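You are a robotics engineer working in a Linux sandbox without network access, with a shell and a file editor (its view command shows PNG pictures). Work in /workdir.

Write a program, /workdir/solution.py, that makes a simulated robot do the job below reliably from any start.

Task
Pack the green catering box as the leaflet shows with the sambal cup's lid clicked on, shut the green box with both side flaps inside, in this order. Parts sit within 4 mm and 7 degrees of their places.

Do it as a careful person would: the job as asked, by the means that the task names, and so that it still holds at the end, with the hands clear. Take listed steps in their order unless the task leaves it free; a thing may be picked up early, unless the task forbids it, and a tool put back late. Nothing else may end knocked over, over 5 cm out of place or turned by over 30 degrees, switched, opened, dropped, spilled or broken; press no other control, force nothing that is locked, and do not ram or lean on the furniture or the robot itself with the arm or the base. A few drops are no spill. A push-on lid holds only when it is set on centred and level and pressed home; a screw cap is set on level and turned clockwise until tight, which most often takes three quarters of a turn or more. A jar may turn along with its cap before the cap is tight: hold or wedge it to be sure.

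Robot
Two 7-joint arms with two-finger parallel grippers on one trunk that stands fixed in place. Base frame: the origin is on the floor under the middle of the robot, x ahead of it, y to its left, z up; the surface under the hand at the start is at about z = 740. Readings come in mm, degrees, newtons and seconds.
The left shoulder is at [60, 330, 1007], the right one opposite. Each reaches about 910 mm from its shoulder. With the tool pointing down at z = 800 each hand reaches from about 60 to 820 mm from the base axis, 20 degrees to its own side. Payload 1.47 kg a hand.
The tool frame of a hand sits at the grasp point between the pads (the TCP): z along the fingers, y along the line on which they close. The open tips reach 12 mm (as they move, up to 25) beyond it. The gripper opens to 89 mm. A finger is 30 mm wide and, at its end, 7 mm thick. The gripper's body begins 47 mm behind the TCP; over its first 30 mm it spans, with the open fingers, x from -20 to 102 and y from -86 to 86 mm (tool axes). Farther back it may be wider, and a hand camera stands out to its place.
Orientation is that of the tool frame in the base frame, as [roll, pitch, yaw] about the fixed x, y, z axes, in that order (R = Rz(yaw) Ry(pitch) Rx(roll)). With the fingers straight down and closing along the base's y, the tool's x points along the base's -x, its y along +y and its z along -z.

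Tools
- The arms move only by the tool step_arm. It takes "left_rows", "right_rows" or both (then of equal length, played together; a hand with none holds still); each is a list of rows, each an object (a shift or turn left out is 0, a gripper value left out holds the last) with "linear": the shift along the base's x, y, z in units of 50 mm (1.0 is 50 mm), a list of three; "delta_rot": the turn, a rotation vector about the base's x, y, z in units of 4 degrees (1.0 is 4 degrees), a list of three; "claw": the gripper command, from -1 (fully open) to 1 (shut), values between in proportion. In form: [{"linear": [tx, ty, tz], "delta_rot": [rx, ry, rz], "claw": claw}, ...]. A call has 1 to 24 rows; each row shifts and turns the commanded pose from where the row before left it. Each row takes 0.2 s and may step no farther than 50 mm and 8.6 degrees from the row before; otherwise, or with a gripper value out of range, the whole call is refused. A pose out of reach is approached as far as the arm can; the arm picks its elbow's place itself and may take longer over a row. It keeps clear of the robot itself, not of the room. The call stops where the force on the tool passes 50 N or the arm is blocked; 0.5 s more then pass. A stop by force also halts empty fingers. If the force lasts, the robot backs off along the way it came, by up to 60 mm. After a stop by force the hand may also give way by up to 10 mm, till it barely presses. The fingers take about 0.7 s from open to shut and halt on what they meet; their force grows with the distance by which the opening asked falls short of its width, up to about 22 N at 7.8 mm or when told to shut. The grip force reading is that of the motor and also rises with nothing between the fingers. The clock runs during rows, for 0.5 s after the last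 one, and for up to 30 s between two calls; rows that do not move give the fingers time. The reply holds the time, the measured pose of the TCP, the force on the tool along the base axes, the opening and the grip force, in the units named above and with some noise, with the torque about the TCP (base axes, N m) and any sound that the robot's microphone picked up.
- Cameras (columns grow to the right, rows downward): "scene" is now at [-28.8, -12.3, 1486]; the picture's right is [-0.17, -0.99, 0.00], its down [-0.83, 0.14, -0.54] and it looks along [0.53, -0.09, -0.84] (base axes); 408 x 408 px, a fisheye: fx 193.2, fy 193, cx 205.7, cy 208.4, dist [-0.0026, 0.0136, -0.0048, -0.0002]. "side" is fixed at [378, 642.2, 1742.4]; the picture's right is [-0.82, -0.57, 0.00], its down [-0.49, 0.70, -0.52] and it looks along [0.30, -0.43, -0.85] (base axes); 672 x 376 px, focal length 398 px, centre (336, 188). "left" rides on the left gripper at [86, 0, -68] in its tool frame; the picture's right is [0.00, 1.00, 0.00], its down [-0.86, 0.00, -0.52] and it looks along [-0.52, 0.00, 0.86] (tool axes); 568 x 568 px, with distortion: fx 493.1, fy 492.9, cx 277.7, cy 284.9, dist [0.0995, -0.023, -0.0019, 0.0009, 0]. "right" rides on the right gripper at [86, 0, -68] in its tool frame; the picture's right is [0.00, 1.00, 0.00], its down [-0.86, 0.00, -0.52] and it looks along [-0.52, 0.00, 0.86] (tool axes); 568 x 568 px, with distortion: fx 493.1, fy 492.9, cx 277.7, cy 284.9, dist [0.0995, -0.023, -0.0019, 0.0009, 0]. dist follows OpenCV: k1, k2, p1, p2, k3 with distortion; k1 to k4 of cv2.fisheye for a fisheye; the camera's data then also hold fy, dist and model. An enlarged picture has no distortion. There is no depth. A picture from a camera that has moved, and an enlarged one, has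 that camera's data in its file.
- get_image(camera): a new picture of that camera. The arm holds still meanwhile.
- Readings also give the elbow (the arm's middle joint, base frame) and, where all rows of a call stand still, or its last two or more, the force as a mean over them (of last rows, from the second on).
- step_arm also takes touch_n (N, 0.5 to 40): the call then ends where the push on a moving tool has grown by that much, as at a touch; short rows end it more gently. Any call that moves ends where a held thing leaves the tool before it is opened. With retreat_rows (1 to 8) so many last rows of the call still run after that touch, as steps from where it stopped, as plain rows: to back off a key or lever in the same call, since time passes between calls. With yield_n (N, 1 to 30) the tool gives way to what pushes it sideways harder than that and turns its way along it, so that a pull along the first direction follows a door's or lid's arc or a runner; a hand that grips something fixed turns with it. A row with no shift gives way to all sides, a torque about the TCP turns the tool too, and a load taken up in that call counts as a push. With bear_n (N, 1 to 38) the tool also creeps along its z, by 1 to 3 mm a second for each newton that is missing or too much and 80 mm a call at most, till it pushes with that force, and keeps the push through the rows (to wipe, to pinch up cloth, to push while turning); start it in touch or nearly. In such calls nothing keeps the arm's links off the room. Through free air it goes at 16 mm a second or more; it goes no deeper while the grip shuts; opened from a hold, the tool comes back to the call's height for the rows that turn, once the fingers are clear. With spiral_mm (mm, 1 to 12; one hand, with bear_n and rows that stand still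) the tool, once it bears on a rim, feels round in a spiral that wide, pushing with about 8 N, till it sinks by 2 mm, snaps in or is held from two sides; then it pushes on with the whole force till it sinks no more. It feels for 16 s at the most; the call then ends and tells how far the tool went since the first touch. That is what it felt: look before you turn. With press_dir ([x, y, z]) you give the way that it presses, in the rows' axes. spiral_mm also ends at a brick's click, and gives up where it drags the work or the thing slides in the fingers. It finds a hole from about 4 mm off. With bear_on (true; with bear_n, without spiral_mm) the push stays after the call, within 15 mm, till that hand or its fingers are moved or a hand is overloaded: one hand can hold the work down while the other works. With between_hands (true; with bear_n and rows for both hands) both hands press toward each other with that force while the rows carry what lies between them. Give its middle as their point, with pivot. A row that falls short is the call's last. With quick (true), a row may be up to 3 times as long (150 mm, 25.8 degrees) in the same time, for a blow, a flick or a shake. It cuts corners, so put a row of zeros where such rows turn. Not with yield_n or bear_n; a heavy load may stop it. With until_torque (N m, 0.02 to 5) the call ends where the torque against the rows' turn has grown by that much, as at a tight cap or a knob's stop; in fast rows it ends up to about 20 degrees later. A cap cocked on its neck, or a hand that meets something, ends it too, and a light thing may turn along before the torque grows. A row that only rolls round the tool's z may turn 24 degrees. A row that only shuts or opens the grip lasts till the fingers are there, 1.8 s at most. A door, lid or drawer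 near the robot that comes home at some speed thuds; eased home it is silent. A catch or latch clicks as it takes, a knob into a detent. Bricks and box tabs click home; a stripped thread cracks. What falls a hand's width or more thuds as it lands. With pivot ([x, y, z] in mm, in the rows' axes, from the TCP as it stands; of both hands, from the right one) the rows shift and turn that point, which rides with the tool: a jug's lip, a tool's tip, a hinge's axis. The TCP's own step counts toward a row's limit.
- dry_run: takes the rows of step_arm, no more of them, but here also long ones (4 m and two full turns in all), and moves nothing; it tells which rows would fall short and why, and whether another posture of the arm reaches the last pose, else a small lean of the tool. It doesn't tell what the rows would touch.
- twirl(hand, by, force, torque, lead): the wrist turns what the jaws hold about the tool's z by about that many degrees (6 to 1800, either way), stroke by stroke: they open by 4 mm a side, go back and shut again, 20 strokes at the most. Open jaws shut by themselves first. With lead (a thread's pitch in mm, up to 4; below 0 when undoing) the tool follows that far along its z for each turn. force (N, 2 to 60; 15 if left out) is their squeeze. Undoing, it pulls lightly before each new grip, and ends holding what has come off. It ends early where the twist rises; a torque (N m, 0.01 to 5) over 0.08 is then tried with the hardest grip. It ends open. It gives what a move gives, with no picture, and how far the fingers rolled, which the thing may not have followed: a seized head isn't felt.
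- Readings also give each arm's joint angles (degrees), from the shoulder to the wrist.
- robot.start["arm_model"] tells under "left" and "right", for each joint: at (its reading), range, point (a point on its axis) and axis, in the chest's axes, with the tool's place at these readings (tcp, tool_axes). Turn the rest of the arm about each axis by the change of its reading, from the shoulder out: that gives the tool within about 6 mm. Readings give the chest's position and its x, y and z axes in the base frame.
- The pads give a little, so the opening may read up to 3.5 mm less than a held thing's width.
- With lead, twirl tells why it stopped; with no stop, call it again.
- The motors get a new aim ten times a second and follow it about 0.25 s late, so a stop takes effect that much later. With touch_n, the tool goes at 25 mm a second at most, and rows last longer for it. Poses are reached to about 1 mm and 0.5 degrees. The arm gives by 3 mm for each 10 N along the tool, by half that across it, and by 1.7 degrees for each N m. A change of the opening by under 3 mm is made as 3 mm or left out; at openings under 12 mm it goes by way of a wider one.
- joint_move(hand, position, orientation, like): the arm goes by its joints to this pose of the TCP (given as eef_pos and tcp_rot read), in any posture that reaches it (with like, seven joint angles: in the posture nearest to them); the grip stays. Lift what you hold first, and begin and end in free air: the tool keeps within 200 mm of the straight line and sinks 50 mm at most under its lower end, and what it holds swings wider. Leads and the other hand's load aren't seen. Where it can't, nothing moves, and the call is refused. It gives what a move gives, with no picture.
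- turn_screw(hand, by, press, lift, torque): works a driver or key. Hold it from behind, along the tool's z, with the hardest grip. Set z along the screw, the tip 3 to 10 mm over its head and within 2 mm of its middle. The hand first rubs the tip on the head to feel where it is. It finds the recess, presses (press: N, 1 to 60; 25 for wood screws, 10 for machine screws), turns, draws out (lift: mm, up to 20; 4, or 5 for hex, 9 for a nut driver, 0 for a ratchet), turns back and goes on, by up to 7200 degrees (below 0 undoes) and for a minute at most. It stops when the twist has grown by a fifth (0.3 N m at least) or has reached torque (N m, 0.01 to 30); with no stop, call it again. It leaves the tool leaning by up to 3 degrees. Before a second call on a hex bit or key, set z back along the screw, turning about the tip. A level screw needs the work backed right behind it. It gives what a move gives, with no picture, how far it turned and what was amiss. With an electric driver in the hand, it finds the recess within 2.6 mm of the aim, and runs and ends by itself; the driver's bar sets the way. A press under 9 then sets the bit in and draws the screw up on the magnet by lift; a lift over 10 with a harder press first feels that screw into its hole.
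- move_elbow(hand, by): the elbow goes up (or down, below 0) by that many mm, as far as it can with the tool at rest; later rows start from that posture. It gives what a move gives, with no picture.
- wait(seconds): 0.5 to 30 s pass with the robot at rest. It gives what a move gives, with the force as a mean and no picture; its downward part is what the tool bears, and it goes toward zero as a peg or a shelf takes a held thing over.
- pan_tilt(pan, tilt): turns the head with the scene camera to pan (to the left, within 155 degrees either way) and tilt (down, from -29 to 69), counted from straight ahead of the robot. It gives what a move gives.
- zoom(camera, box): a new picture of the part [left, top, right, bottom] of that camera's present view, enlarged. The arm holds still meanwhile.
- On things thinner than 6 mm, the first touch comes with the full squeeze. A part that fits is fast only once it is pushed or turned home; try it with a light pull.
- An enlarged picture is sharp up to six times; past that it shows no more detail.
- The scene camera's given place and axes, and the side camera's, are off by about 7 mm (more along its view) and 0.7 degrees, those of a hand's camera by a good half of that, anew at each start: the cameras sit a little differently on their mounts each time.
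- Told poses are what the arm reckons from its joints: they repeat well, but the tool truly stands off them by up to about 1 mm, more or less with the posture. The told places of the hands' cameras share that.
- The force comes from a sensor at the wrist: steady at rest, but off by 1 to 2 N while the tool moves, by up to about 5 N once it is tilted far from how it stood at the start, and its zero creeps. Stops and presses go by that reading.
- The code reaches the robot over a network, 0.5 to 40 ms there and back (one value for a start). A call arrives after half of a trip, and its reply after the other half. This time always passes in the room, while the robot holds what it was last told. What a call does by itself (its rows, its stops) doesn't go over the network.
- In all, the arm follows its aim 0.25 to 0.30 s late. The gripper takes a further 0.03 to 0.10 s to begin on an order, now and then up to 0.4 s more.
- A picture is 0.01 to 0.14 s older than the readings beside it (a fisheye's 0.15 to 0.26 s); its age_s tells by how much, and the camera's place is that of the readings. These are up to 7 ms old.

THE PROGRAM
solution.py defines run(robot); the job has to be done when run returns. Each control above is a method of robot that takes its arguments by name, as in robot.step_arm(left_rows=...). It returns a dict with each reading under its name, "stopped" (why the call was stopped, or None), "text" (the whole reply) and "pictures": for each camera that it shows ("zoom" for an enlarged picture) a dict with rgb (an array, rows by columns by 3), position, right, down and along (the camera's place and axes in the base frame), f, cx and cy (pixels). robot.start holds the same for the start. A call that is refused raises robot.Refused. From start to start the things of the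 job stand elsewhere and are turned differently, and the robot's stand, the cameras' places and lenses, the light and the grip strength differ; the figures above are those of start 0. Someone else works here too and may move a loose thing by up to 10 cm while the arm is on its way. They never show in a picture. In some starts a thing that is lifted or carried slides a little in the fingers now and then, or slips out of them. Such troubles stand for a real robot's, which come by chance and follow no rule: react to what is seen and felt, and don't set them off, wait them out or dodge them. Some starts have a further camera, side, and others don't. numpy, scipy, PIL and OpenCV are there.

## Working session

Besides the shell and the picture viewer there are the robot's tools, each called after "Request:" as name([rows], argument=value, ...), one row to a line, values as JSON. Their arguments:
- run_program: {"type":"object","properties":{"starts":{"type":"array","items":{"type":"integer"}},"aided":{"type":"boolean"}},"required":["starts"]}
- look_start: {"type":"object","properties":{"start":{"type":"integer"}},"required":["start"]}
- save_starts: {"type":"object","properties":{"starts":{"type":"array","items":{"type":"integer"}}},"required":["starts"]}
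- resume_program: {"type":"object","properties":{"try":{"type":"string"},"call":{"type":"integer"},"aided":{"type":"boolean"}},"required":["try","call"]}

Start 0 reads:
time: 0.0
left_eef_pos: [402.9, 227.8, 1075.5]
left_tcp_rot: [-180.0, 0.0, -180.0]
left_contact_force: [0.0, 0.0, 0.0]
left_ft_torque: [0.0, 0.0, 0.0]
left_grip_width: 88.9
left_finger_force: 0.1
left_joint angles: [36.4, -24.5, -15.6, 121.9, -6.5, 81.9, -157.0]
left_elbow: [8.0, 386.1, 1295.0]
right_eef_pos: [374.3, -114.4, 1098.6]
right_tcp_rot: [180.0, 0.0, -179.9]
right_contact_force: [0.0, 0.0, 0.0]
right_ft_torque: [0.0, 0.0, 0.0]
right_grip_width: 88.9
right_finger_force: 0.0
right_joint angles: [49.2, -19.0, -12.0, 114.0, -3.9, 84.6, -141.9]
right_elbow: [38.1, -373.2, 1301.0]
chest position: [-0.2, 0.1, 1007.0]
chest axes: [[1.0, 0.0, 0.0], [0.0, 1.0, 0.0], [0.0, 0.0, 1.0]]
head pan, tilt: [-9.6, 57.2]
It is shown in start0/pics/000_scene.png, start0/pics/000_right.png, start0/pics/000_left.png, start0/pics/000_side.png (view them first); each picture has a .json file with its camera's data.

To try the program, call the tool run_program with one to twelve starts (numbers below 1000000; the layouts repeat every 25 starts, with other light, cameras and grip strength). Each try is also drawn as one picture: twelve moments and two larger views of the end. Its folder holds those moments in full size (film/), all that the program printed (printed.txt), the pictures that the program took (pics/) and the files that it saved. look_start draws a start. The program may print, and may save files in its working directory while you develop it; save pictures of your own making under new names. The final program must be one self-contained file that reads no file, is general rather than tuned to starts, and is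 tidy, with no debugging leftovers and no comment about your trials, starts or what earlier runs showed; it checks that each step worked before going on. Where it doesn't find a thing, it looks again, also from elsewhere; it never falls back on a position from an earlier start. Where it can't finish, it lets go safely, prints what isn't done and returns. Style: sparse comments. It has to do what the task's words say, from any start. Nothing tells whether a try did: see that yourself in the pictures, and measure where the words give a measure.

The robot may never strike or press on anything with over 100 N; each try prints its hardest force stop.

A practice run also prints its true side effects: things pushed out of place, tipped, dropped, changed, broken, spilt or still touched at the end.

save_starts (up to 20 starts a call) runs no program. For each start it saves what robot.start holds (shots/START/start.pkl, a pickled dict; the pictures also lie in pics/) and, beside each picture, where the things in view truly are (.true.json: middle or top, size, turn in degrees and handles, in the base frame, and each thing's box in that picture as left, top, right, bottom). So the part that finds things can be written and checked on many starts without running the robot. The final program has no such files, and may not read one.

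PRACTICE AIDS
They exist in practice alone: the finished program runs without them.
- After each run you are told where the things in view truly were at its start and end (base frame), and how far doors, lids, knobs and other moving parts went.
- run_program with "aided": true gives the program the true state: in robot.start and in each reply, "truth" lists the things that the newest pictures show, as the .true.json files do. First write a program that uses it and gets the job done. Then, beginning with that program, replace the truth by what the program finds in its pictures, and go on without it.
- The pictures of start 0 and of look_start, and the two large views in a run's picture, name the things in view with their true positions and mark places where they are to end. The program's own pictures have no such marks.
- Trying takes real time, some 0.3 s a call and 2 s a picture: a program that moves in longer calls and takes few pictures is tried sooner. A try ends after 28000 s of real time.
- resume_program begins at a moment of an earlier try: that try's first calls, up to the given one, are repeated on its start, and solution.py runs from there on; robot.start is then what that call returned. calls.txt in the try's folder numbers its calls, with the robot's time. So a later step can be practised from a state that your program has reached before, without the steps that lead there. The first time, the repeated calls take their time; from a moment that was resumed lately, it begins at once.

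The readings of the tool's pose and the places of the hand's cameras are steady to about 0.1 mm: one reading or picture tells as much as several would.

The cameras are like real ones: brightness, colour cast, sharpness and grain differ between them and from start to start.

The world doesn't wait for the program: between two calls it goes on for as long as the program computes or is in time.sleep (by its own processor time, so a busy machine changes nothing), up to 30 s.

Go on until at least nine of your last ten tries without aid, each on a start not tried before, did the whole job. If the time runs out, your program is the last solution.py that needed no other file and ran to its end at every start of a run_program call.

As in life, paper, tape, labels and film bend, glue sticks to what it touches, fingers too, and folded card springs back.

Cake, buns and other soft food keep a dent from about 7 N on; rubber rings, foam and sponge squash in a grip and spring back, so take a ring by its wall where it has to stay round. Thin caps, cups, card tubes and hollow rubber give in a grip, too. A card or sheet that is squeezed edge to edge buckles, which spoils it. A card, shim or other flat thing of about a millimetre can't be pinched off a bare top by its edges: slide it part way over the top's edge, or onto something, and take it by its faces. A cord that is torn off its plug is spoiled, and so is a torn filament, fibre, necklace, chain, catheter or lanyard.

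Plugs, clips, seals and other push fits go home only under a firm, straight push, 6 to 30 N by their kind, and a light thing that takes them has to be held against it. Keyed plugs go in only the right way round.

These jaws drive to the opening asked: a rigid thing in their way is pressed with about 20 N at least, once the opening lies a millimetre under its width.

```bash
cd /workdir; ls -laR . | head -50; cat start0/pics/*.json; nproc; free -g; python3 -V
```

```text
.:
total 16
drwxr-xr-x  4 agent agent 4096 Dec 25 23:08 .
drwxr-xr-x 22 root  root  4096 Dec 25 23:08 ..
drwxr-xr-x  2 agent agent 4096 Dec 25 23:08 pics
drwxr-xr-x  3 agent agent 4096 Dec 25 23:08 start0

./pics:
total 8
drwxr-xr-x 2 agent agent 4096 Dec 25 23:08 .
drwxr-xr-x 4 agent agent 4096 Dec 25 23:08 ..

./start0:
total 12
drwxr-xr-x 3 agent agent 4096 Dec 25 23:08 .
drwxr-xr-x 4 agent agent 4096 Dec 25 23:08 ..
drwxr-xr-x 2 agent agent 4096 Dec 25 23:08 pics

./start0/pics:
total 1448
drwxr-xr-x 2 agent agent   4096 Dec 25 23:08 .
drwxr-xr-x 3 agent agent   4096 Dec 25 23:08 ..
-rw-r--r-- 1 agent agent    269 Jan  1  1970 000_left.json
-rw-r--r-- 1 agent agent 461753 Jan  1  1970 000_left.png
-rw-r--r-- 1 agent agent    272 Jan  1  1970 000_right.json
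-rw-r--r-- 1 agent agent 401128 Jan  1  1970 000_right.png
-rw-r--r-- 1 agent agent    274 Jan  1  1970 000_scene.json
-rw-r--r-- 1 agent agent 252360 Jan  1  1970 000_scene.png
-rw-r--r-- 1 agent agent    197 Jan  1  1970 000_side.json
-rw-r--r-- 1 agent agent 338942 Jan  1  1970 000_side.png
{"position": [316.7, 227.2, 1143.7], "right": [0.0022, 1.0, 0.0008], "down": [0.8554, -0.0023, 0.518], "along": [0.518, -0.0005, -0.8554], "f": 493.1, "cx": 277.7, "cy": 284.9, "fy": 492.9, "dist": [0.0995, -0.023, -0.0019, 0.0009, 0], "model": "radial", "age_s": 0.04}{"position": [286.7, -113.9, 1165.0], "right": [0.0011, 1.0, 0.0001], "down": [0.8557, -0.001, 0.5174], "along": [0.5175, -0.0006, -0.8557], "f": 493.1, "cx": 277.7, "cy": 284.9, "fy": 492.9, "dist": [0.0995, -0.023, -0.0019, 0.0009, 0], "model": "radial", "age_s": 0.035}{"position": [-28.8, -12.3, 1486.0], "right": [-0.166, -0.9861, 0.0], "down": [-0.8291, 0.1396, -0.5413], "along": [0.5338, -0.0899, -0.8408], "f": 193.2, "cx": 205.7, "cy": 208.4, "fy": 193.0, "dist": [-0.0026, 0.0136, -0.0048, -0.0002], "model": "fisheye", "age_s": 0.196}{"position": [378.0, 642.2, 1742.4], "right": [-0.8183, -0.5748, 0.0], "down": [-0.4898, 0.6973, -0.5233], "along": [0.3008, -0.4282, -0.8521], "f": 398.4, "cx": 336.0, "cy": 188.0, "age_s": 0.068}2
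               total        used        free      shared  buff/cache   available
Mem:               3           0           3           0           0           3
Swap:              0           0           0
Python 3.13.15
```

View /workdir/start0/pics/000_scene.png

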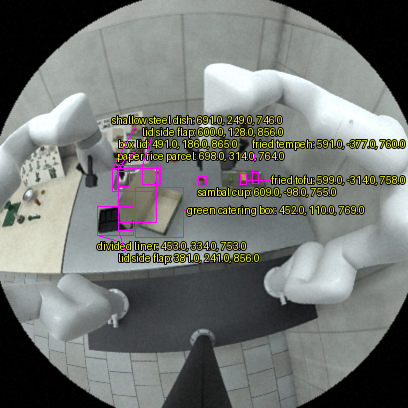

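View /workdir/start0/pics/000_right.png

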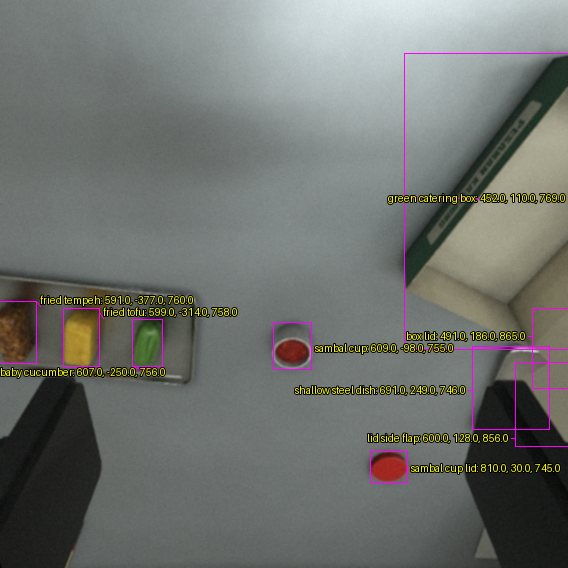

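View /workdir/start0/pics/000_left.png

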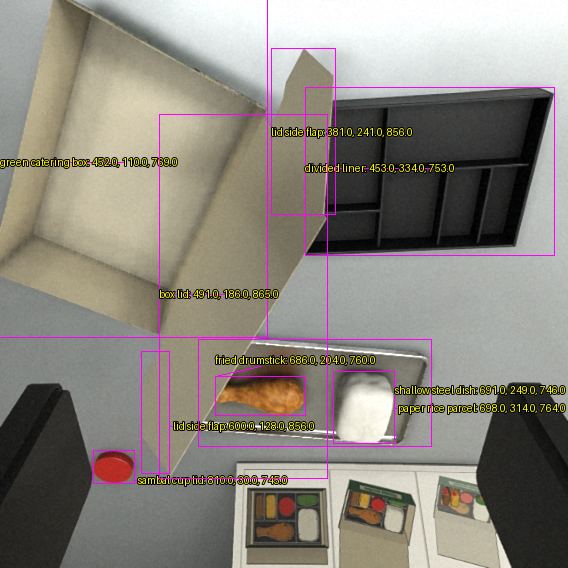

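View /workdir/start0/pics/000_side.png

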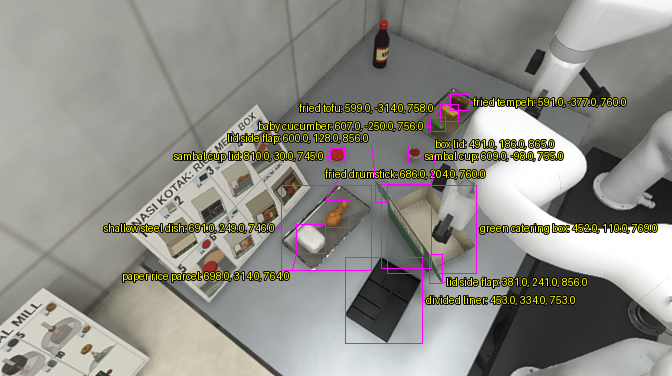

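Request:
save_starts(starts=[0,1,2,3,4,5,6,7,8,9,10,11,12,13,14,15,16,17,18,19])

```text
shots/0: start.pkl, pics/000_scene.true.json, pics/000_right.true.json, pics/000_left.true.json, pics/000_side.true.json
shots/1: start.pkl, pics/000_scene.true.json, pics/000_right.true.json, pics/000_left.true.json, pics/000_side.true.json
shots/2: start.pkl, pics/000_scene.true.json, pics/000_right.true.json, pics/000_left.true.json, pics/000_side.true.json
shots/3: start.pkl, pics/000_scene.true.json, pics/000_right.true.json, pics/000_left.true.json, pics/000_side.true.json
shots/4: start.pkl, pics/000_scene.true.json, pics/000_right.true.json, pics/000_left.true.json, pics/000_side.true.json
shots/5: start.pkl, pics/000_scene.true.json, pics/000_right.true.json, pics/000_left.true.json, pics/000_side.true.json
shots/6: start.pkl, pics/000_scene.true.json, pics/000_right.true.json, pics/000_left.true.json, pics/000_side.true.json
shots/7: start.pkl, pics/000_scene.true.json, pics/000_right.true.json, pics/000_left.true.json, pics/000_side.true.json
shots/8: start.pkl, pics/000_scene.true.json, pics/000_right.true.json, pics/000_left.true.json, pics/000_side.true.json
shots/9: start.pkl, pics/000_scene.true.json, pics/000_right.true.json, pics/000_left.true.json, pics/000_side.true.json
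shots/10: start.pkl, pics/000_scene.true.json, pics/000_right.true.json, pics/000_left.true.json, pics/000_side.true.json
shots/11: start.pkl, pics/000_scene.true.json, pics/000_right.true.json, pics/000_left.true.json, pics/000_side.true.json
shots/12: start.pkl, pics/000_scene.true.json, pics/000_right.true.json, pics/000_left.true.json, pics/000_side.true.json
shots/13: start.pkl, pics/000_scene.true.json, pics/000_right.true.json, pics/000_left.true.json, pics/000_side.true.json
shots/14: start.pkl, pics/000_scene.true.json, pics/000_right.true.json, pics/000_left.true.json, pics/000_side.true.json
shots/15: start.pkl, pics/000_scene.true.json, pics/000_right.true.json, pics/000_left.true.json, pics/000_side.true.json
shots/16: start.pkl, pics/000_scene.true.json, pics/000_right.true.json, pics/000_left.true.json, pics/000_side.true.json
shots/17: start.pkl, pics/000_scene.true.json, pics/000_right.true.json, pics/000_left.true.json, pics/000_side.true.json
shots/18: start.pkl, pics/000_scene.true.json, pics/000_right.true.json, pics/000_left.true.json, pics/000_side.true.json
shots/19: start.pkl, pics/000_scene.true.json, pics/000_right.true.json, pics/000_left.true.json, pics/000_side.true.json
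```

Request:
save_starts(starts=[20,21,22,23,24])

```text
shots/20: start.pkl, pics/000_scene.true.json, pics/000_right.true.json, pics/000_left.true.json, pics/000_side.true.json
shots/21: start.pkl, pics/000_scene.true.json, pics/000_right.true.json, pics/000_left.true.json, pics/000_side.true.json
shots/22: start.pkl, pics/000_scene.true.json, pics/000_right.true.json, pics/000_left.true.json, pics/000_side.true.json
shots/23: start.pkl, pics/000_scene.true.json, pics/000_right.true.json, pics/000_left.true.json, pics/000_side.true.json
shots/24: start.pkl, pics/000_scene.true.json, pics/000_right.true.json, pics/000_left.true.json, pics/000_side.true.json
```

```bash
cd /workdir; ls shots/0 shots/0/pics; for c in scene right left side; do cat shots/0/pics/000_$c.true.json; echo; done; python3 -c "
import pickle
d=pickle.load(open('shots/0/start.pkl','rb'))
for k,v in d.items():
    if k=='pictures':
        for c,p in v.items(): print(c,{a:(b if a!='rgb' else b.shape) for a,b in p.items()})
    else: print(k,repr(v))
"; pip list 2>/dev/null
```

```text
shots/0:
pics
start.pkl

shots/0/pics:
000_left.json
000_left.png
000_left.true.json
000_right.json
000_right.png
000_right.true.json
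000_scene.json
000_scene.png
000_scene.true.json
000_side.json
000_side.png
000_side.true.json
{"time_s": 0.0, "things": [{"name": "green catering box", "centre": [452.0, 110.0, 769.0], "size": [212.0, 139.0, 57.0], "yaw": -27.0, "tilt": 0, "foot_top_z": [740.0, 797.0], "box": [135, 187, 183, 237]}, {"name": "divided liner", "centre": [453.0, 334.0, 753.0], "size": [176.0, 120.0, 26.0], "yaw": 92.0, "tilt": 0, "foot_top_z": [740.0, 766.0], "box": [97, 206, 133, 235]}, {"name": "paper rice parcel", "centre": [698.0, 314.0, 764.0], "size": [54.0, 75.0, 40.0], "yaw": -96.0, "tilt": 0, "foot_top_z": [744.0, 784.0], "box": [117, 171, 129, 186]}, {"name": "baby cucumber", "centre": [607.0, -250.0, 756.0], "size": [55.0, 26.0, 25.0], "yaw": -17.0, "tilt": 0, "foot_top_z": [744.0, 769.0]}, {"name": "fried drumstick", "centre": [686.0, 204.0, 760.0], "size": [98.0, 42.0, 32.0], "yaw": -88.0, "tilt": 0, "foot_top_z": [744.0, 776.0]}, {"name": "sambal cup", "centre": [609.0, -98.0, 755.0], "size": [40.0, 40.0, 30.0], "yaw": -180.0, "tilt": 0, "foot_top_z": [740.0, 770.0], "box": [198, 176, 206, 185]}, {"name": "fried tofu", "centre": [599.0, -314.0, 758.0], "size": [27.0, 56.0, 29.0], "yaw": -102.0, "tilt": 0, "foot_top_z": [744.0, 773.0], "box": [240, 173, 246, 184]}, {"name": "fried tempeh", "centre": [591.0, -377.0, 760.0], "size": [21.0, 57.0, 32.0], "yaw": -93.0, "tilt": 0, "foot_top_z": [744.0, 776.0], "box": [252, 172, 258, 183]}, {"name": "sambal cup lid", "centre": [810.0, 30.0, 745.0], "size": [45.0, 45.0, 10.0], "yaw": 100.0, "tilt": 0, "foot_top_z": [740.0, 750.0]}, {"name": "lid side flap", "centre": [381.0, 241.0, 856.0], "handles": [[356.0, 249.0, 839.0]], "moves": "turns", "axis": [0.12, 0.22, 0.97], "pivot": [393.0, 217.0, 797.0], "now": -0.0, "shut_open": [101.0,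 0.0], "box": [118, 203, 133, 230]}, {"name": "box lid", "centre": [491.0, 186.0, 865.0], "handles": [[499.0, 202.0, 932.0]], "moves": "turns", "axis": [0.89, -0.46, 0.0], "pivot": [393.0, 217.0, 797.0], "now": -8.1, "shut_open": [97.0, 0.0], "box": [118, 165, 156, 222]}, {"name": "lid side flap", "centre": [600.0, 128.0, 856.0], "handles": [[621.0, 112.0, 839.0]], "moves": "turns", "axis": [-0.12, -0.22, -0.97], "pivot": [585.0, 147.0, 894.0], "now": -0.0, "shut_open": [101.0, 0.0], "box": [142, 165, 160, 184]}, {"name": "shallow steel dish", "centre": [691.0, 249.0, 746.0], "size": [250.0, 130.0, 12.0], "yaw": -96.0, "tilt": 0, "foot_top_z": [740.0, 752.0], "box": [112, 168, 159, 191]}]}
{"time_s": 0.0, "things": [{"name": "green catering box", "centre": [452.0, 110.0, 769.0], "size": [212.0, 139.0, 57.0], "yaw": -27.0, "tilt": 0, "foot_top_z": [740.0, 797.0], "box": [404, 53, 576, 349]}, {"name": "divided liner", "centre": [453.0, 334.0, 753.0], "size": [176.0, 120.0, 26.0], "yaw": 92.0, "tilt": 0, "foot_top_z": [740.0, 766.0]}, {"name": "paper rice parcel", "centre": [698.0, 314.0, 764.0], "size": [54.0, 75.0, 40.0], "yaw": -96.0, "tilt": 0, "foot_top_z": [744.0, 784.0]}, {"name": "baby cucumber", "centre": [607.0, -250.0, 756.0], "size": [55.0, 26.0, 25.0], "yaw": -17.0, "tilt": 0, "foot_top_z": [744.0, 769.0], "box": [132, 319, 162, 366]}, {"name": "fried drumstick", "centre": [686.0, 204.0, 760.0], "size": [98.0, 42.0, 32.0], "yaw": -88.0, "tilt": 0, "foot_top_z": [744.0, 776.0]}, {"name": "sambal cup", "centre": [609.0, -98.0, 755.0], "size": [40.0, 40.0, 30.0], "yaw": -180.0, "tilt": 0, "foot_top_z": [740.0, 770.0], "box": [273, 322, 311, 369]}, {"name": "fried tofu", "centre": [599.0, -314.0, 758.0], "size": [27.0, 56.0, 29.0], "yaw": -102.0, "tilt": 0, "foot_top_z":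 [744.0, 773.0], "box": [63, 308, 99, 366]}, {"name": "fried tempeh", "centre": [591.0, -377.0, 760.0], "size": [21.0, 57.0, 32.0], "yaw": -93.0, "tilt": 0, "foot_top_z": [744.0, 776.0], "box": [-8, 301, 36, 363]}, {"name": "sambal cup lid", "centre": [810.0, 30.0, 745.0], "size": [45.0, 45.0, 10.0], "yaw": 100.0, "tilt": 0, "foot_top_z": [740.0, 750.0], "box": [370, 451, 407, 482]}, {"name": "lid side flap", "centre": [381.0, 241.0, 856.0], "handles": [[356.0, 249.0, 839.0]], "moves": "turns", "axis": [0.12, 0.22, 0.97], "pivot": [393.0, 217.0, 797.0], "now": -0.0, "shut_open": [101.0, 0.0]}, {"name": "box lid", "centre": [491.0, 186.0, 865.0], "handles": [[499.0, 202.0, 932.0]], "moves": "turns", "axis": [0.89, -0.46, 0.0], "pivot": [393.0, 217.0, 797.0], "now": -8.1, "shut_open": [97.0, 0.0], "box": [532, 308, 572, 388]}, {"name": "lid side flap", "centre": [600.0, 128.0, 856.0], "handles": [[621.0, 112.0, 839.0]], "moves": "turns", "axis": [-0.12, -0.22, -0.97], "pivot": [585.0, 147.0, 894.0], "now": -0.0, "shut_open": [101.0, 0.0], "box": [515, 362, 573, 446]}, {"name": "shallow steel dish", "centre": [691.0, 249.0, 746.0], "size": [250.0, 130.0, 12.0], "yaw": -96.0, "tilt": 0, "foot_top_z": [740.0, 752.0], "box": [472, 346, 549, 429]}]}
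{"time_s": 0.0, "things": [{"name": "green catering box", "centre": [452.0, 110.0, 769.0], "size": [212.0, 139.0, 57.0], "yaw": -27.0, "tilt": 0, "foot_top_z": [740.0, 797.0], "box": [-18, -13, 267, 337]}, {"name": "divided liner", "centre": [453.0, 334.0, 753.0], "size": [176.0, 120.0, 26.0], "yaw": 92.0, "tilt": 0, "foot_top_z": [740.0, 766.0], "box": [305, 87, 554, 255]}, {"name": "paper rice parcel", "centre": [698.0, 314.0, 764.0], "size": [54.0, 75.0, 40.0], "yaw": -96.0, "tilt": 0, "foot_top_z": [744.0, 784.0], "box": [333, 371, 394, 443]}, {"name": "baby cucumber", "centre": [607.0, -250.0, 756.0], "size": [55.0, 26.0, 25.0], "yaw": -17.0, "tilt": 0, "foot_top_z": [744.0, 769.0]}, {"name": "fried drumstick", "centre": [686.0, 204.0, 760.0], "size": [98.0, 42.0, 32.0], "yaw": -88.0, "tilt": 0, "foot_top_z": [744.0, 776.0], "box": [215, 376, 305, 415]}, {"name": "sambal cup", "centre": [609.0, -98.0, 755.0], "size": [40.0, 40.0, 30.0], "yaw": -180.0, "tilt": 0, "foot_top_z": [740.0, 770.0]}, {"name": "fried tofu", "centre": [599.0, -314.0, 758.0], "size": [27.0, 56.0, 29.0], "yaw": -102.0, "tilt": 0, "foot_top_z": [744.0, 773.0]}, {"name": "fried tempeh", "centre": [591.0, -377.0, 760.0], "size": [21.0, 57.0, 32.0], "yaw": -93.0, "tilt": 0, "foot_top_z": [744.0, 776.0]}, {"name": "sambal cup lid", "centre": [810.0, 30.0, 745.0], "size": [45.0, 45.0, 10.0], "yaw": 100.0, "tilt": 0, "foot_top_z": [740.0, 750.0], "box": [93, 450, 134, 483]}, {"name": "lid side flap", "centre": [381.0, 241.0, 856.0], "handles": [[356.0, 249.0, 839.0]], "moves": "turns", "axis": [0.12, 0.22, 0.97], "pivot": [393.0, 217.0, 797.0], "now": -0.0, "shut_open": [101.0, 0.0], "box": [271, 48, 335, 214]}, {"name": "box lid", "centre": [491.0, 186.0, 865.0], "handles": [[499.0, 202.0, 932.0]], "moves":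 "turns", "axis": [0.89, -0.46, 0.0], "pivot": [393.0, 217.0, 797.0], "now": -8.1, "shut_open": [97.0, 0.0], "box": [159, 114, 327, 478]}, {"name": "lid side flap", "centre": [600.0, 128.0, 856.0], "handles": [[621.0, 112.0, 839.0]], "moves": "turns", "axis": [-0.12, -0.22, -0.97], "pivot": [585.0, 147.0, 894.0], "now": -0.0, "shut_open": [101.0, 0.0], "box": [141, 351, 169, 473]}, {"name": "shallow steel dish", "centre": [691.0, 249.0, 746.0], "size": [250.0, 130.0, 12.0], "yaw": -96.0, "tilt": 0, "foot_top_z": [740.0, 752.0], "box": [198, 339, 431, 446]}]}
{"time_s": 0.0, "things": [{"name": "green catering box", "centre": [452.0, 110.0, 769.0], "size": [212.0, 139.0, 57.0], "yaw": -27.0, "tilt": 0, "foot_top_z": [740.0, 797.0], "box": [387, 185, 476, 273]}, {"name": "divided liner", "centre": [453.0, 334.0, 753.0], "size": [176.0, 120.0, 26.0], "yaw": 92.0, "tilt": 0, "foot_top_z": [740.0, 766.0], "box": [345, 257, 422, 343]}, {"name": "paper rice parcel", "centre": [698.0, 314.0, 764.0], "size": [54.0, 75.0, 40.0], "yaw": -96.0, "tilt": 0, "foot_top_z": [744.0, 784.0], "box": [296, 224, 325, 253]}, {"name": "baby cucumber", "centre": [607.0, -250.0, 756.0], "size": [55.0, 26.0, 25.0], "yaw": -17.0, "tilt": 0, "foot_top_z": [744.0, 769.0], "box": [430, 117, 445, 131]}, {"name": "fried drumstick", "centre": [686.0, 204.0, 760.0], "size": [98.0, 42.0, 32.0], "yaw": -88.0, "tilt": 0, "foot_top_z": [744.0, 776.0], "box": [325, 200, 349, 227]}, {"name": "sambal cup", "centre": [609.0, -98.0, 755.0], "size": [40.0, 40.0, 30.0], "yaw": -180.0, "tilt": 0, "foot_top_z": [740.0, 770.0], "box": [408, 147, 421, 163]}, {"name": "fried tofu", "centre": [599.0, -314.0, 758.0], "size": [27.0, 56.0, 29.0], "yaw": -102.0, "tilt": 0, "foot_top_z": [744.0, 773.0], "box": [440, 104, 458,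 121]}, {"name": "fried tempeh", "centre": [591.0, -377.0, 760.0], "size": [21.0, 57.0, 32.0], "yaw": -93.0, "tilt": 0, "foot_top_z": [744.0, 776.0], "box": [450, 94, 469, 110]}, {"name": "sambal cup lid", "centre": [810.0, 30.0, 745.0], "size": [45.0, 45.0, 10.0], "yaw": 100.0, "tilt": 0, "foot_top_z": [740.0, 750.0], "box": [330, 148, 344, 161]}, {"name": "lid side flap", "centre": [381.0, 241.0, 856.0], "handles": [[356.0, 249.0, 839.0]], "moves": "turns", "axis": [0.12, 0.22, 0.97], "pivot": [393.0, 217.0, 797.0], "now": -0.0, "shut_open": [101.0, 0.0], "box": [429, 254, 442, 283]}, {"name": "box lid", "centre": [491.0, 186.0, 865.0], "handles": [[499.0, 202.0, 932.0]], "moves": "turns", "axis": [0.89, -0.46, 0.0], "pivot": [393.0, 217.0, 797.0], "now": -8.1, "shut_open": [97.0, 0.0], "box": [381, 184, 431, 268]}, {"name": "lid side flap", "centre": [600.0, 128.0, 856.0], "handles": [[621.0, 112.0, 839.0]], "moves": "turns", "axis": [-0.12, -0.22, -0.97], "pivot": [585.0, 147.0, 894.0], "now": -0.0, "shut_open": [101.0, 0.0], "box": [375, 181, 387, 202]}, {"name": "shallow steel dish", "centre": [691.0, 249.0, 746.0], "size": [250.0, 130.0, 12.0], "yaw": -96.0, "tilt": 0, "foot_top_z": [740.0, 752.0], "box": [281, 185, 371, 270]}]}
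stopped None
text 'time: 0.0\nleft_eef_pos: [402.9, 227.8, 1075.5]\nleft_tcp_rot: [-180.0, 0.0, -180.0]\nleft_contact_force: [0.0, 0.0, 0.0]\nleft_ft_torque: [0.0, 0.0, 0.0]\nleft_grip_width: 88.9\nleft_finger_force: 0.1\nleft_joint angles: [36.4, -24.5, -15.6, 121.9, -6.5, 81.9, -157.0]\nleft_elbow: [8.0, 386.1, 1295.0]\nright_eef_pos: [374.3, -114.4, 1098.6]\nright_tcp_rot: [180.0, 0.0, -179.9]\nright_contact_force: [0.0, 0.0, 0.0]\nright_ft_torque: [0.0, 0.0, 0.0]\nright_grip_width: 88.9\nright_finger_force: 0.0\nright_joint angles: [49.2, -19.0, -12.0, 114.0, -3.9, 84.6, -141.9]\nright_elbow: [38.1, -373.2, 1301.0]\nchest position: [-0.2, 0.1, 1007.0]\nchest axes: [[1.0, 0.0, 0.0], [0.0, 1.0, 0.0], [0.0, 0.0, 1.0]]\nhead pan, tilt: [-9.6, 57.2]'
time 0.0
left_eef_pos [402.9, 227.8, 1075.5]
left_tcp_rot [-180.0, 0.0, -180.0]
left_contact_force [0.0, 0.0, 0.0]
left_ft_torque [0.0, 0.0, 0.0]
left_grip_width 88.9
left_finger_force 0.1
left_joint angles [36.4, -24.5, -15.6, 121.9, -6.5, 81.9, -157.0]
left_elbow [8.0, 386.1, 1295.0]
right_eef_pos [374.3, -114.4, 1098.6]
right_tcp_rot [180.0, 0.0, -179.9]
right_contact_force [0.0, 0.0, 0.0]
right_ft_torque [0.0, 0.0, 0.0]
right_grip_width 88.9
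right_finger_force 0.0
right_joint angles [49.2, -19.0, -12.0, 114.0, -3.9, 84.6, -141.9]
right_elbow [38.1, -373.2, 1301.0]
chest position [-0.2, 0.1, 1007.0]
chest axes [[1.0, 0.0, 0.0], [0.0, 1.0, 0.0], [0.0, 0.0, 1.0]]
head pan, tilt [-9.6, 57.2]
scene {'position': array([ -28.8,  -12.3, 1486. ]), 'right': array([-0.166 , -0.9861,  0.    ]), 'down': array([-0.8291,  0.1396, -0.5413]), 'along': array([ 0.5338, -0.0899, -0.8408]), 'f': 193.2, 'cx': 205.7, 'cy': 208.4, 'fy': 193.0, 'dist': array([-0.0026,  0.0136, -0.0048, -0.0002]), 'model': 'fisheye', 'age_s': 0.196, 'rgb': (408, 408, 3)}
right {'position': array([ 286.7, -113.9, 1165. ]), 'right': array([1.1e-03, 1.0e+00, 1.0e-04]), 'down': array([ 0.8557, -0.001 ,  0.5174]), 'along': array([ 5.175e-01, -6.000e-04, -8.557e-01]), 'f': 493.1, 'cx': 277.7, 'cy': 284.9, 'fy': 492.9, 'dist': array([ 0.0995, -0.023 , -0.0019,  0.0009,  0.    ]), 'model': 'radial', 'age_s': 0.035, 'rgb': (568, 568, 3)}
left {'position': array([ 316.7,  227.2, 1143.7]), 'right': array([2.2e-03, 1.0e+00, 8.0e-04]), 'down': array([ 0.8554, -0.0023,  0.518 ]), 'along': array([ 5.180e-01, -5.000e-04, -8.554e-01]), 'f': 493.1, 'cx': 277.7, 'cy': 284.9, 'fy': 492.9, 'dist': array([ 0.0995, -0.023 , -0.0019,  0.0009,  0.    ]), 'model': 'radial', 'age_s': 0.04, 'rgb': (568, 568, 3)}
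side {'position': array([ 378. ,  642.2, 1742.4]), 'right': array([-0.8183, -0.5748,  0.    ]), 'down': array([-0.4898,  0.6973, -0.5233]), 'along': array([ 0.3008, -0.4282, -0.8521]), 'f': 398.4, 'cx': 336.0, 'cy': 188.0, 'age_s': 0.068, 'rgb': (376, 672, 3)}
arm_model {'left': {'at': [36.35, -24.52, -15.6, 121.9, -6.47, 81.87, -156.97], 'range': [[-175.0, 175.0], [-116.0, 118.0], [-175.0, 175.0], [-3.0, 181.0], [-175.0, 175.0], [-95.0, 178.0], [-175.0, 175.0]], 'point': [[60.0, 330.0, 0.0], [60.0, 330.0, 0.0], [-37.9, 402.1, 266.6], [7.5, 386.2, 287.6], [333.0, 257.3, 315.3], [333.0, 257.3, 315.3], [402.9, 227.6, 218.3]], 'axis': [[0.0, 0.0, -1.0], [0.5928, 0.8054, 0.0], [0.3342, -0.246, -0.9099], [0.3739, 0.9207, -0.1116], [-0.9111, 0.3872, 0.1415], [0.3911, 0.9204, 0.0001], [0.0001, -0.0001, 1.0]], 'slides': [False, False, False, False, False, False, False], 'tcp': [402.9, 227.6, 68.5], 'tool_axes': [[-1.0, -0.0001, 0.0001], [-0.0001, 1.0, 0.0001], [-0.0001, 0.0001, -1.0]]}, 'right': {'at': [49.2, -18.99, -12.02, 114.03, -3.9, 84.63, -141.89], 'range': [[-175.0, 175.0], [-116.0, 118.0], [-175.0, 175.0], [-3.0, 181.0], [-175.0, 175.0], [-95.0, 178.0], [-175.0, 175.0]], 'point': [[60.0, -330.0, 0.0], [60.0, -330.0, 0.0], [-2.3, -402.2, 277.1], [37.7, -372.6, 293.8], [314.7, -161.4, 338.4], [314.7, -161.4, 338.4], [374.4, -114.5, 241.4]], 'axis': [[0.0, 0.0, 1.0], [-0.757, 0.6535, 0.0], [-0.2126, -0.2463, 0.9456], [-0.6117, 0.7882, 0.0678], [0.7826, 0.6154, -0.0943], [-0.6181, 0.7861, 0.0], [-0.0005, -0.0004, -1.0]], 'slides': [False, False, False, False, False, False, False], 'tcp': [374.3, -114.6, 91.6], 'tool_axes': [[-1.0, -0.0013, 0.0005], [-0.0013, 1.0, -0.0004], [-0.0005, -0.0004, -1.0]]}}
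```

```bash
cd /workdir; cat > summ.py <<'E'
import json,pickle,glob
for s in range(25):
    d=pickle.load(open(f'shots/{s}/start.pkl','rb'))
    T={}
    for c in ['scene','right','left','side']:
        try: j=json.load(open(f'shots/{s}/pics/000_{c}.true.json'))
        except: continue
        for t in j['things']:
            T[t['name']+str(t['centre'])]=t
    print('==',s,list(d['pictures']),d['left_eef_pos'],d['right_eef_pos'],d['head pan, tilt'],d['chest position'])
    for t in T.values():
        if 'size' in t: print('   ',t['name'],t['centre'],t['size'],t['yaw'],t['foot_top_z'])
        else: print('   ',t['name'],t['centre'],t['pivot'],t['axis'],t['now'],t['shut_open'],t['handles'])
E
python3 summ.py | cut -c1-170 > summ.txt; head -112 summ.txt
```

```text
== 0 ['scene', 'right', 'left', 'side'] [402.9, 227.8, 1075.5] [374.3, -114.4, 1098.6] [-9.6, 57.2] [-0.2, 0.1, 1007.0]
    green catering box [452.0, 110.0, 769.0] [212.0, 139.0, 57.0] -27.0 [740.0, 797.0]
    divided liner [453.0, 334.0, 753.0] [176.0, 120.0, 26.0] 92.0 [740.0, 766.0]
    paper rice parcel [698.0, 314.0, 764.0] [54.0, 75.0, 40.0] -96.0 [744.0, 784.0]
    baby cucumber [607.0, -250.0, 756.0] [55.0, 26.0, 25.0] -17.0 [744.0, 769.0]
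    fried drumstick [686.0, 204.0, 760.0] [98.0, 42.0, 32.0] -88.0 [744.0, 776.0]
    sambal cup [609.0, -98.0, 755.0] [40.0, 40.0, 30.0] -180.0 [740.0, 770.0]
    fried tofu [599.0, -314.0, 758.0] [27.0, 56.0, 29.0] -102.0 [744.0, 773.0]
    fried tempeh [591.0, -377.0, 760.0] [21.0, 57.0, 32.0] -93.0 [744.0, 776.0]
    sambal cup lid [810.0, 30.0, 745.0] [45.0, 45.0, 10.0] 100.0 [740.0, 750.0]
    lid side flap [381.0, 241.0, 856.0] [393.0, 217.0, 797.0] [0.12, 0.22, 0.97] -0.0 [101.0, 0.0] [[356.0, 249.0, 839.0]]
    box lid [491.0, 186.0, 865.0] [393.0, 217.0, 797.0] [0.89, -0.46, 0.0] -8.1 [97.0, 0.0] [[499.0, 202.0, 932.0]]
    lid side flap [600.0, 128.0, 856.0] [585.0, 147.0, 894.0] [-0.12, -0.22, -0.97] -0.0 [101.0, 0.0] [[621.0, 112.0, 839.0]]
    shallow steel dish [691.0, 249.0, 746.0] [250.0, 130.0, 12.0] -96.0 [740.0, 752.0]
== 1 ['scene', 'right', 'left', 'side'] [409.4, 216.4, 1024.1] [451.3, -102.9, 1037.5] [8.0, 44.2] [-0.0, -0.1, 1006.9]
    green catering box [616.0, 5.0, 769.0] [212.0, 139.0, 57.0] 97.0 [740.0, 797.0]
    divided liner [415.0, 288.0, 753.0] [176.0, 120.0, 26.0] -171.0 [740.0, 766.0]
    paper rice parcel [703.0, 417.0, 764.0] [54.0, 75.0, 40.0] -83.0 [744.0, 784.0]
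    baby cucumber [684.0, -200.0, 756.0] [55.0, 26.0, 25.0] -32.0 [744.0, 769.0]
    fried drumstick [717.0, 308.0, 760.0] [98.0, 42.0, 32.0] -75.0 [744.0, 776.0]
    sambal cup [772.0, 139.0, 755.0] [40.0, 40.0, 30.0] 128.0 [740.0, 770.0]
    fried tofu [659.0, -260.0, 758.0] [27.0, 56.0, 29.0] -117.0 [744.0, 773.0]
    fried tempeh [635.0, -319.0, 760.0] [21.0, 57.0, 32.0] -108.0 [744.0, 776.0]
    sambal cup lid [509.0, -171.0, 745.0] [45.0, 45.0, 10.0] -100.0 [740.0, 750.0]
    lid side flap [548.0, -128.0, 856.0] [560.0, -105.0, 797.0] [-0.25, -0.03, 0.97] -0.0 [101.0, 0.0] [[555.0, -153.0, 839.0]]
    box lid [530.0, -7.0, 865.0] [560.0, -105.0, 797.0] [-0.13, 0.99, 0.0] -8.1 [97.0, 0.0] [[512.0, -9.0, 932.0]]
    lid side flap [516.0, 116.0, 856.0] [509.0, 93.0, 894.0] [0.25, 0.03, -0.97] -0.0 [101.0, 0.0] [[517.0, 142.0, 839.0]]
    shallow steel dish [659.0, -260.0, 746.0] [230.0, 120.0, 12.0] -112.0 [740.0, 752.0]
    shallow steel dish [711.0, 353.0, 746.0] [250.0, 130.0, 12.0] -83.0 [740.0, 752.0]
== 2 ['scene', 'right', 'left', 'side'] [406.8, 220.5, 1041.0] [384.8, -71.9, 1093.8] [6.4, 50.9] [-0.0, -0.1, 1007.0]
    green catering box [413.0, 93.0, 769.0] [212.0, 139.0, 57.0] 41.0 [740.0, 797.0]
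    divided liner [543.0, 384.0, 753.0] [176.0, 120.0, 26.0] -62.0 [740.0, 766.0]
    paper rice parcel [736.0, 353.0, 764.0] [54.0, 75.0, 40.0] -91.0 [744.0, 784.0]
    baby cucumber [648.0, -221.0, 756.0] [55.0, 26.0, 25.0] -17.0 [744.0, 769.0]
    fried drumstick [735.0, 243.0, 760.0] [98.0, 42.0, 32.0] -83.0 [744.0, 776.0]
    sambal cup [537.0, -82.0, 755.0] [40.0, 40.0, 30.0] 150.0 [740.0, 770.0]
    fried tofu [640.0, -285.0, 758.0] [27.0, 56.0, 29.0] -102.0 [744.0, 773.0]
    fried tempeh [633.0, -348.0, 760.0] [21.0, 57.0, 32.0] -93.0 [744.0, 776.0]
    sambal cup lid [636.0, 93.0, 745.0] [45.0, 45.0, 10.0] -65.0 [740.0, 750.0]
    lid side flap [451.0, 237.0, 856.0] [428.0, 231.0, 894.0] [0.16, -0.19, -0.97] -0.0 [101.0, 0.0] [[474.0, 251.0, 839.0]]
    box lid [357.0, 158.0, 865.0] [291.0, 79.0, 797.0] [0.76, 0.65, 0.0] -8.1 [97.0, 0.0] [[345.0, 172.0, 932.0]]
    lid side flap [265.0, 77.0, 856.0] [291.0, 79.0, 797.0] [-0.16, 0.19, 0.97] -0.0 [101.0, 0.0] [[248.0, 56.0, 839.0]]
    shallow steel dish [735.0, 288.0, 746.0] [250.0, 130.0, 12.0] -91.0 [740.0, 752.0]
== 3 ['scene', 'right', 'left', 'side'] [416.8, 201.5, 1092.6] [376.9, -107.7, 1094.3] [-7.7, 59.1] [0.0, -0.1, 1006.8]
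    green catering box [506.0, 7.0, 769.0] [212.0, 139.0, 57.0] 111.0 [740.0, 797.0]
    divided liner [439.0, 311.0, 753.0] [176.0, 120.0, 26.0] 115.0 [740.0, 766.0]
    paper rice parcel [726.0, 358.0, 764.0] [54.0, 75.0, 40.0] -106.0 [744.0, 784.0]
    baby cucumber [679.0, -246.0, 756.0] [55.0, 26.0, 25.0] 12.0 [744.0, 769.0]
    fried drumstick [696.0, 252.0, 760.0] [98.0, 42.0, 32.0] -98.0 [744.0, 776.0]
    sambal cup [438.0, -223.0, 755.0] [40.0, 40.0, 30.0] -96.0 [740.0, 770.0]
    fried tofu [703.0, -306.0, 758.0] [27.0, 56.0, 29.0] -73.0 [744.0, 773.0]
    fried tempeh [727.0, -364.0, 760.0] [21.0, 57.0, 32.0] -64.0 [744.0, 776.0]
    sambal cup lid [505.0, -176.0, 745.0] [45.0, 45.0, 10.0] -8.0 [740.0, 750.0]
    box lid [426.0, -24.0, 865.0] [478.0, -112.0, 797.0] [-0.36, 0.93, 0.0] -8.1 [97.0, 0.0] [[409.0, -30.0, 932.0]]
    lid side flap [472.0, -138.0, 856.0] [478.0, -112.0, 797.0] [-0.24, -0.09, 0.97] -0.0 [101.0, 0.0] [[485.0, -160.0, 839.0]]
    lid side flap [384.0, 92.0, 856.0] [382.0, 68.0, 894.0] [0.24, 0.09, -0.97] -0.0 [101.0, 0.0] [[379.0, 118.0, 839.0]]
== 4 ['scene', 'right', 'left', 'side'] [357.8, 158.2, 1101.0] [430.0, -171.3, 1056.9] [15.4, 47.5] [0.1, -0.0, 1006.9]
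    green catering box [490.0, -71.0, 769.0] [212.0, 139.0, 57.0] -44.0 [740.0, 797.0]
    divided liner [809.0, -7.0, 753.0] [176.0, 120.0, 26.0] 105.0 [740.0, 766.0]
    paper rice parcel [576.0, 343.0, 764.0] [54.0, 75.0, 40.0] -66.0 [744.0, 784.0]
    baby cucumber [775.0, -210.0, 756.0] [55.0, 26.0, 25.0] -15.0 [744.0, 769.0]
    fried drumstick [620.0, 242.0, 760.0] [98.0, 42.0, 32.0] -58.0 [744.0, 776.0]
    sambal cup [660.0, 23.0, 755.0] [40.0, 40.0, 30.0] -137.0 [740.0, 770.0]
    fried tofu [770.0, -274.0, 758.0] [27.0, 56.0, 29.0] -100.0 [744.0, 773.0]
    fried tempeh [764.0, -337.0, 760.0] [21.0, 57.0, 32.0] -91.0 [744.0, 776.0]
    sambal cup lid [648.0, -335.0, 745.0] [45.0, 45.0, 10.0] -144.0 [740.0, 750.0]
    lid side flap [461.0, 76.0, 856.0] [466.0, 50.0, 797.0] [0.18, 0.18, 0.97] -0.0 [101.0, 0.0] [[439.0, 91.0, 839.0]]
    box lid [550.0, -9.0, 865.0] [466.0, 50.0, 797.0] [0.71, -0.7, 0.0] -8.1 [97.0, 0.0] [[563.0, 4.0, 932.0]]
    lid side flap [637.0, -96.0, 856.0] [628.0, -74.0, 894.0] [-0.18, -0.18, -0.97] -0.0 [101.0, 0.0] [[652.0, -118.0, 839.0]]
== 5 ['scene', 'right', 'left', 'side'] [421.0, 192.3, 1063.7] [444.4, -128.0, 1025.5] [-11.8, 60.8] [0.0, -0.0, 1007.0]
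    green catering box [720.0, 20.0, 769.0] [212.0, 139.0, 57.0] 70.0 [740.0, 797.0]
    divided liner [444.0, 131.0, 753.0] [176.0, 120.0, 26.0] -143.0 [740.0, 766.0]
    paper rice parcel [728.0, 373.0, 764.0] [54.0, 75.0, 40.0] -89.0 [744.0, 784.0]
    baby cucumber [706.0, -190.0, 756.0] [55.0, 26.0, 25.0] -10.0 [744.0, 769.0]
    fried drumstick [731.0, 263.0, 760.0] [98.0, 42.0, 32.0] -81.0 [744.0, 776.0]
    sambal cup [645.0, -469.0, 755.0] [40.0, 40.0, 30.0] -64.0 [740.0, 770.0]
    fried tofu [706.0, -255.0, 758.0] [27.0, 56.0, 29.0] -95.0 [744.0, 773.0]
    fried tempeh [706.0, -318.0, 760.0] [21.0, 57.0, 32.0] -86.0 [744.0, 776.0]
    sambal cup lid [470.0, -226.0, 745.0] [45.0, 45.0, 10.0] -62.0 [740.0, 750.0]
    lid side flap [599.0, -67.0, 856.0] [621.0, -52.0, 797.0] [-0.24, 0.09, 0.97] -0.0 [101.0, 0.0] [[594.0, -93.0, 839.0]]
    box lid [639.0, 49.0, 865.0] [621.0, -52.0, 797.0] [0.34, 0.94, 0.0] -8.1 [97.0, 0.0] [[622.0, 55.0, 932.0]]
    lid side flap [683.0, 164.0, 856.0] [666.0, 147.0, 894.0] [0.24, -0.09, -0.97] -0.0 [101.0, 0.0] [[696.0, 187.0, 839.0]]
    shallow steel dish [706.0, -255.0, 746.0] [230.0, 120.0, 12.0] -90.0 [740.0, 752.0]
== 6 ['scene', 'right', 'left', 'side'] [459.7, 222.0, 1050.5] [433.3, -164.2, 1062.2] [-24.6, 51.8] [0.1, 0.0, 1006.9]
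    green catering box [519.0, -57.0, 769.0] [212.0, 139.0, 57.0] 148.0 [740.0, 797.0]
    divided liner [445.0, 223.0, 753.0] [176.0, 120.0, 26.0] 88.0 [740.0, 766.0]
    paper rice parcel [723.0, 285.0, 764.0] [54.0, 75.0, 40.0] -113.0 [744.0, 784.0]
    baby cucumber [673.0, -334.0, 756.0] [55.0, 26.0, 25.0] -16.0 [744.0, 769.0]
    fried drumstick [681.0, 184.0, 760.0] [98.0, 42.0, 32.0] -105.0 [744.0, 776.0]
    sambal cup [523.0, -250.0, 755.0] [40.0, 40.0, 30.0] -126.0 [740.0, 770.0]
    fried tofu [666.0, -398.0, 758.0] [27.0, 56.0, 29.0] -101.0 [744.0, 773.0]
    fried tempeh [660.0, -461.0, 760.0] [21.0, 57.0, 32.0] -92.0 [744.0, 776.0]
    sambal cup lid [710.0, -141.0, 745.0] [45.0, 45.0, 10.0] 2.0 [740.0, 750.0]
    box lid [473.0, -130.0, 865.0] [568.0, -170.0, 797.0] [-0.85, 0.53, 0.0] -8.1 [97.0, 0.0] [[463.0, -145.0, 932.0]]
    lid side flap [370.0, -63.0, 856.0] [383.0, -83.0, 894.0] [0.13, 0.21, -0.97] -0.0 [101.0, 0.0] [[350.0, -45.0, 839.0]]
    lid side flap [578.0, -194.0, 856.0] [568.0, -170.0, 797.0] [-0.13, -0.21, 0.97] -0.0 [101.0, 0.0] [[602.0, -204.0, 839.0]]
    shallow steel dish [698.0, 225.0, 746.0] [250.0, 130.0, 12.0] -113.0 [740.0, 752.0]
== 7 ['scene', 'right', 'left', 'side'] [426.0, 180.3, 1050.3] [438.8, -147.3, 1029.6] [1.4, 56.4] [-0.1, -0.1, 1007.0]
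    green catering box [572.0, 22.0, 769.0] [212.0, 139.0, 57.0] -91.0 [740.0, 797.0]
    divided liner [423.0, 340.0, 753.0] [176.0, 120.0, 26.0] -163.0 [740.0, 766.0]
    paper rice parcel [718.0, 375.0, 764.0] [54.0, 75.0, 40.0] -89.0 [744.0, 784.0]
    baby cucumber [787.0, -109.0, 756.0] [55.0, 26.0, 25.0] -25.0 [744.0, 769.0]
    fried drumstick [719.0, 265.0, 760.0] [98.0, 42.0, 32.0] -81.0 [744.0, 776.0]
    sambal cup [488.0, -226.0, 755.0] [40.0, 40.0, 30.0] -159.0 [740.0, 770.0]
    fried tofu [771.0, -172.0, 758.0] [27.0, 56.0, 29.0] -110.0 [744.0, 773.0]
    fried tempeh [754.0, -233.0, 760.0] [21.0, 57.0, 32.0] -101.0 [744.0, 776.0]
    sambal cup lid [581.0, -344.0, 745.0] [45.0, 45.0, 10.0] 122.0 [740.0, 750.0]
    lid side flap [654.0, -103.0, 856.0] [664.0, -82.0, 894.0] [-0.25, 0.0, -0.97] -0.0 [101.0, 0.0] [[649.0, -129.0, 839.0]]
    lid side flap [658.0, 143.0, 856.0] [643.0, 122.0, 797.0] [0.25, 0.0, 0.97] -0.0 [101.0, 0.0] [[654.0, 169.0, 839.0]]
    box lid [658.0, 20.0, 865.0] [643.0, 122.0, 797.0] [-0.02, -1.0, 0.0] -8.1 [97.0, 0.0] [[676.0, 20.0, 932.0]]
    shallow steel dish [771.0, -172.0, 746.0] [230.0, 120.0, 12.0] -105.0 [740.0, 752.0]
    shallow steel dish [719.0, 310.0, 746.0] [250.0, 130.0, 12.0] -89.0 [740.0, 752.0]
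```

```bash
cd /workdir; cat > mont.py <<'E'
import sys
from PIL import Image
ims=[]
for s in range(25):
    try: ims.append(Image.open(f'shots/{s}/pics/000_side.png').crop((100,0,600,376)))
    except Exception as e: print(s,e)
for k in range(0,25,12):
    sub=ims[k:k+12]
    M=Image.new('RGB',(500*4,376*3))
    for i,im in enumerate(sub): M.paste(im,((i%4)*500,(i//4)*376))
    M.save(f'm_side{k}.png')
E
python3 mont.py; python3 -c "import cv2,scipy,numpy,PIL;print(cv2.__version__,scipy.__version__,numpy.__version__,PIL.__version__)"; python3 -c "import matplotlib" ; python3 -c "import mujoco"; python3 -c "import torch"; python3 -c "import sklearn"
```

```text
4.12.0 1.16.1 2.3.5 12.3.0Traceback (most recent call last):
  File "<string>", line 1, in <module>
    import matplotlib
ModuleNotFoundError: No module named 'matplotlib'
Traceback (most recent call last):
  File "<string>", line 1, in <module>
    import torch
ModuleNotFoundError: No module named 'torch'
Traceback (most recent call last):
  File "<string>", line 1, in <module>
    import sklearn
ModuleNotFoundError: No module named 'sklearn'
```

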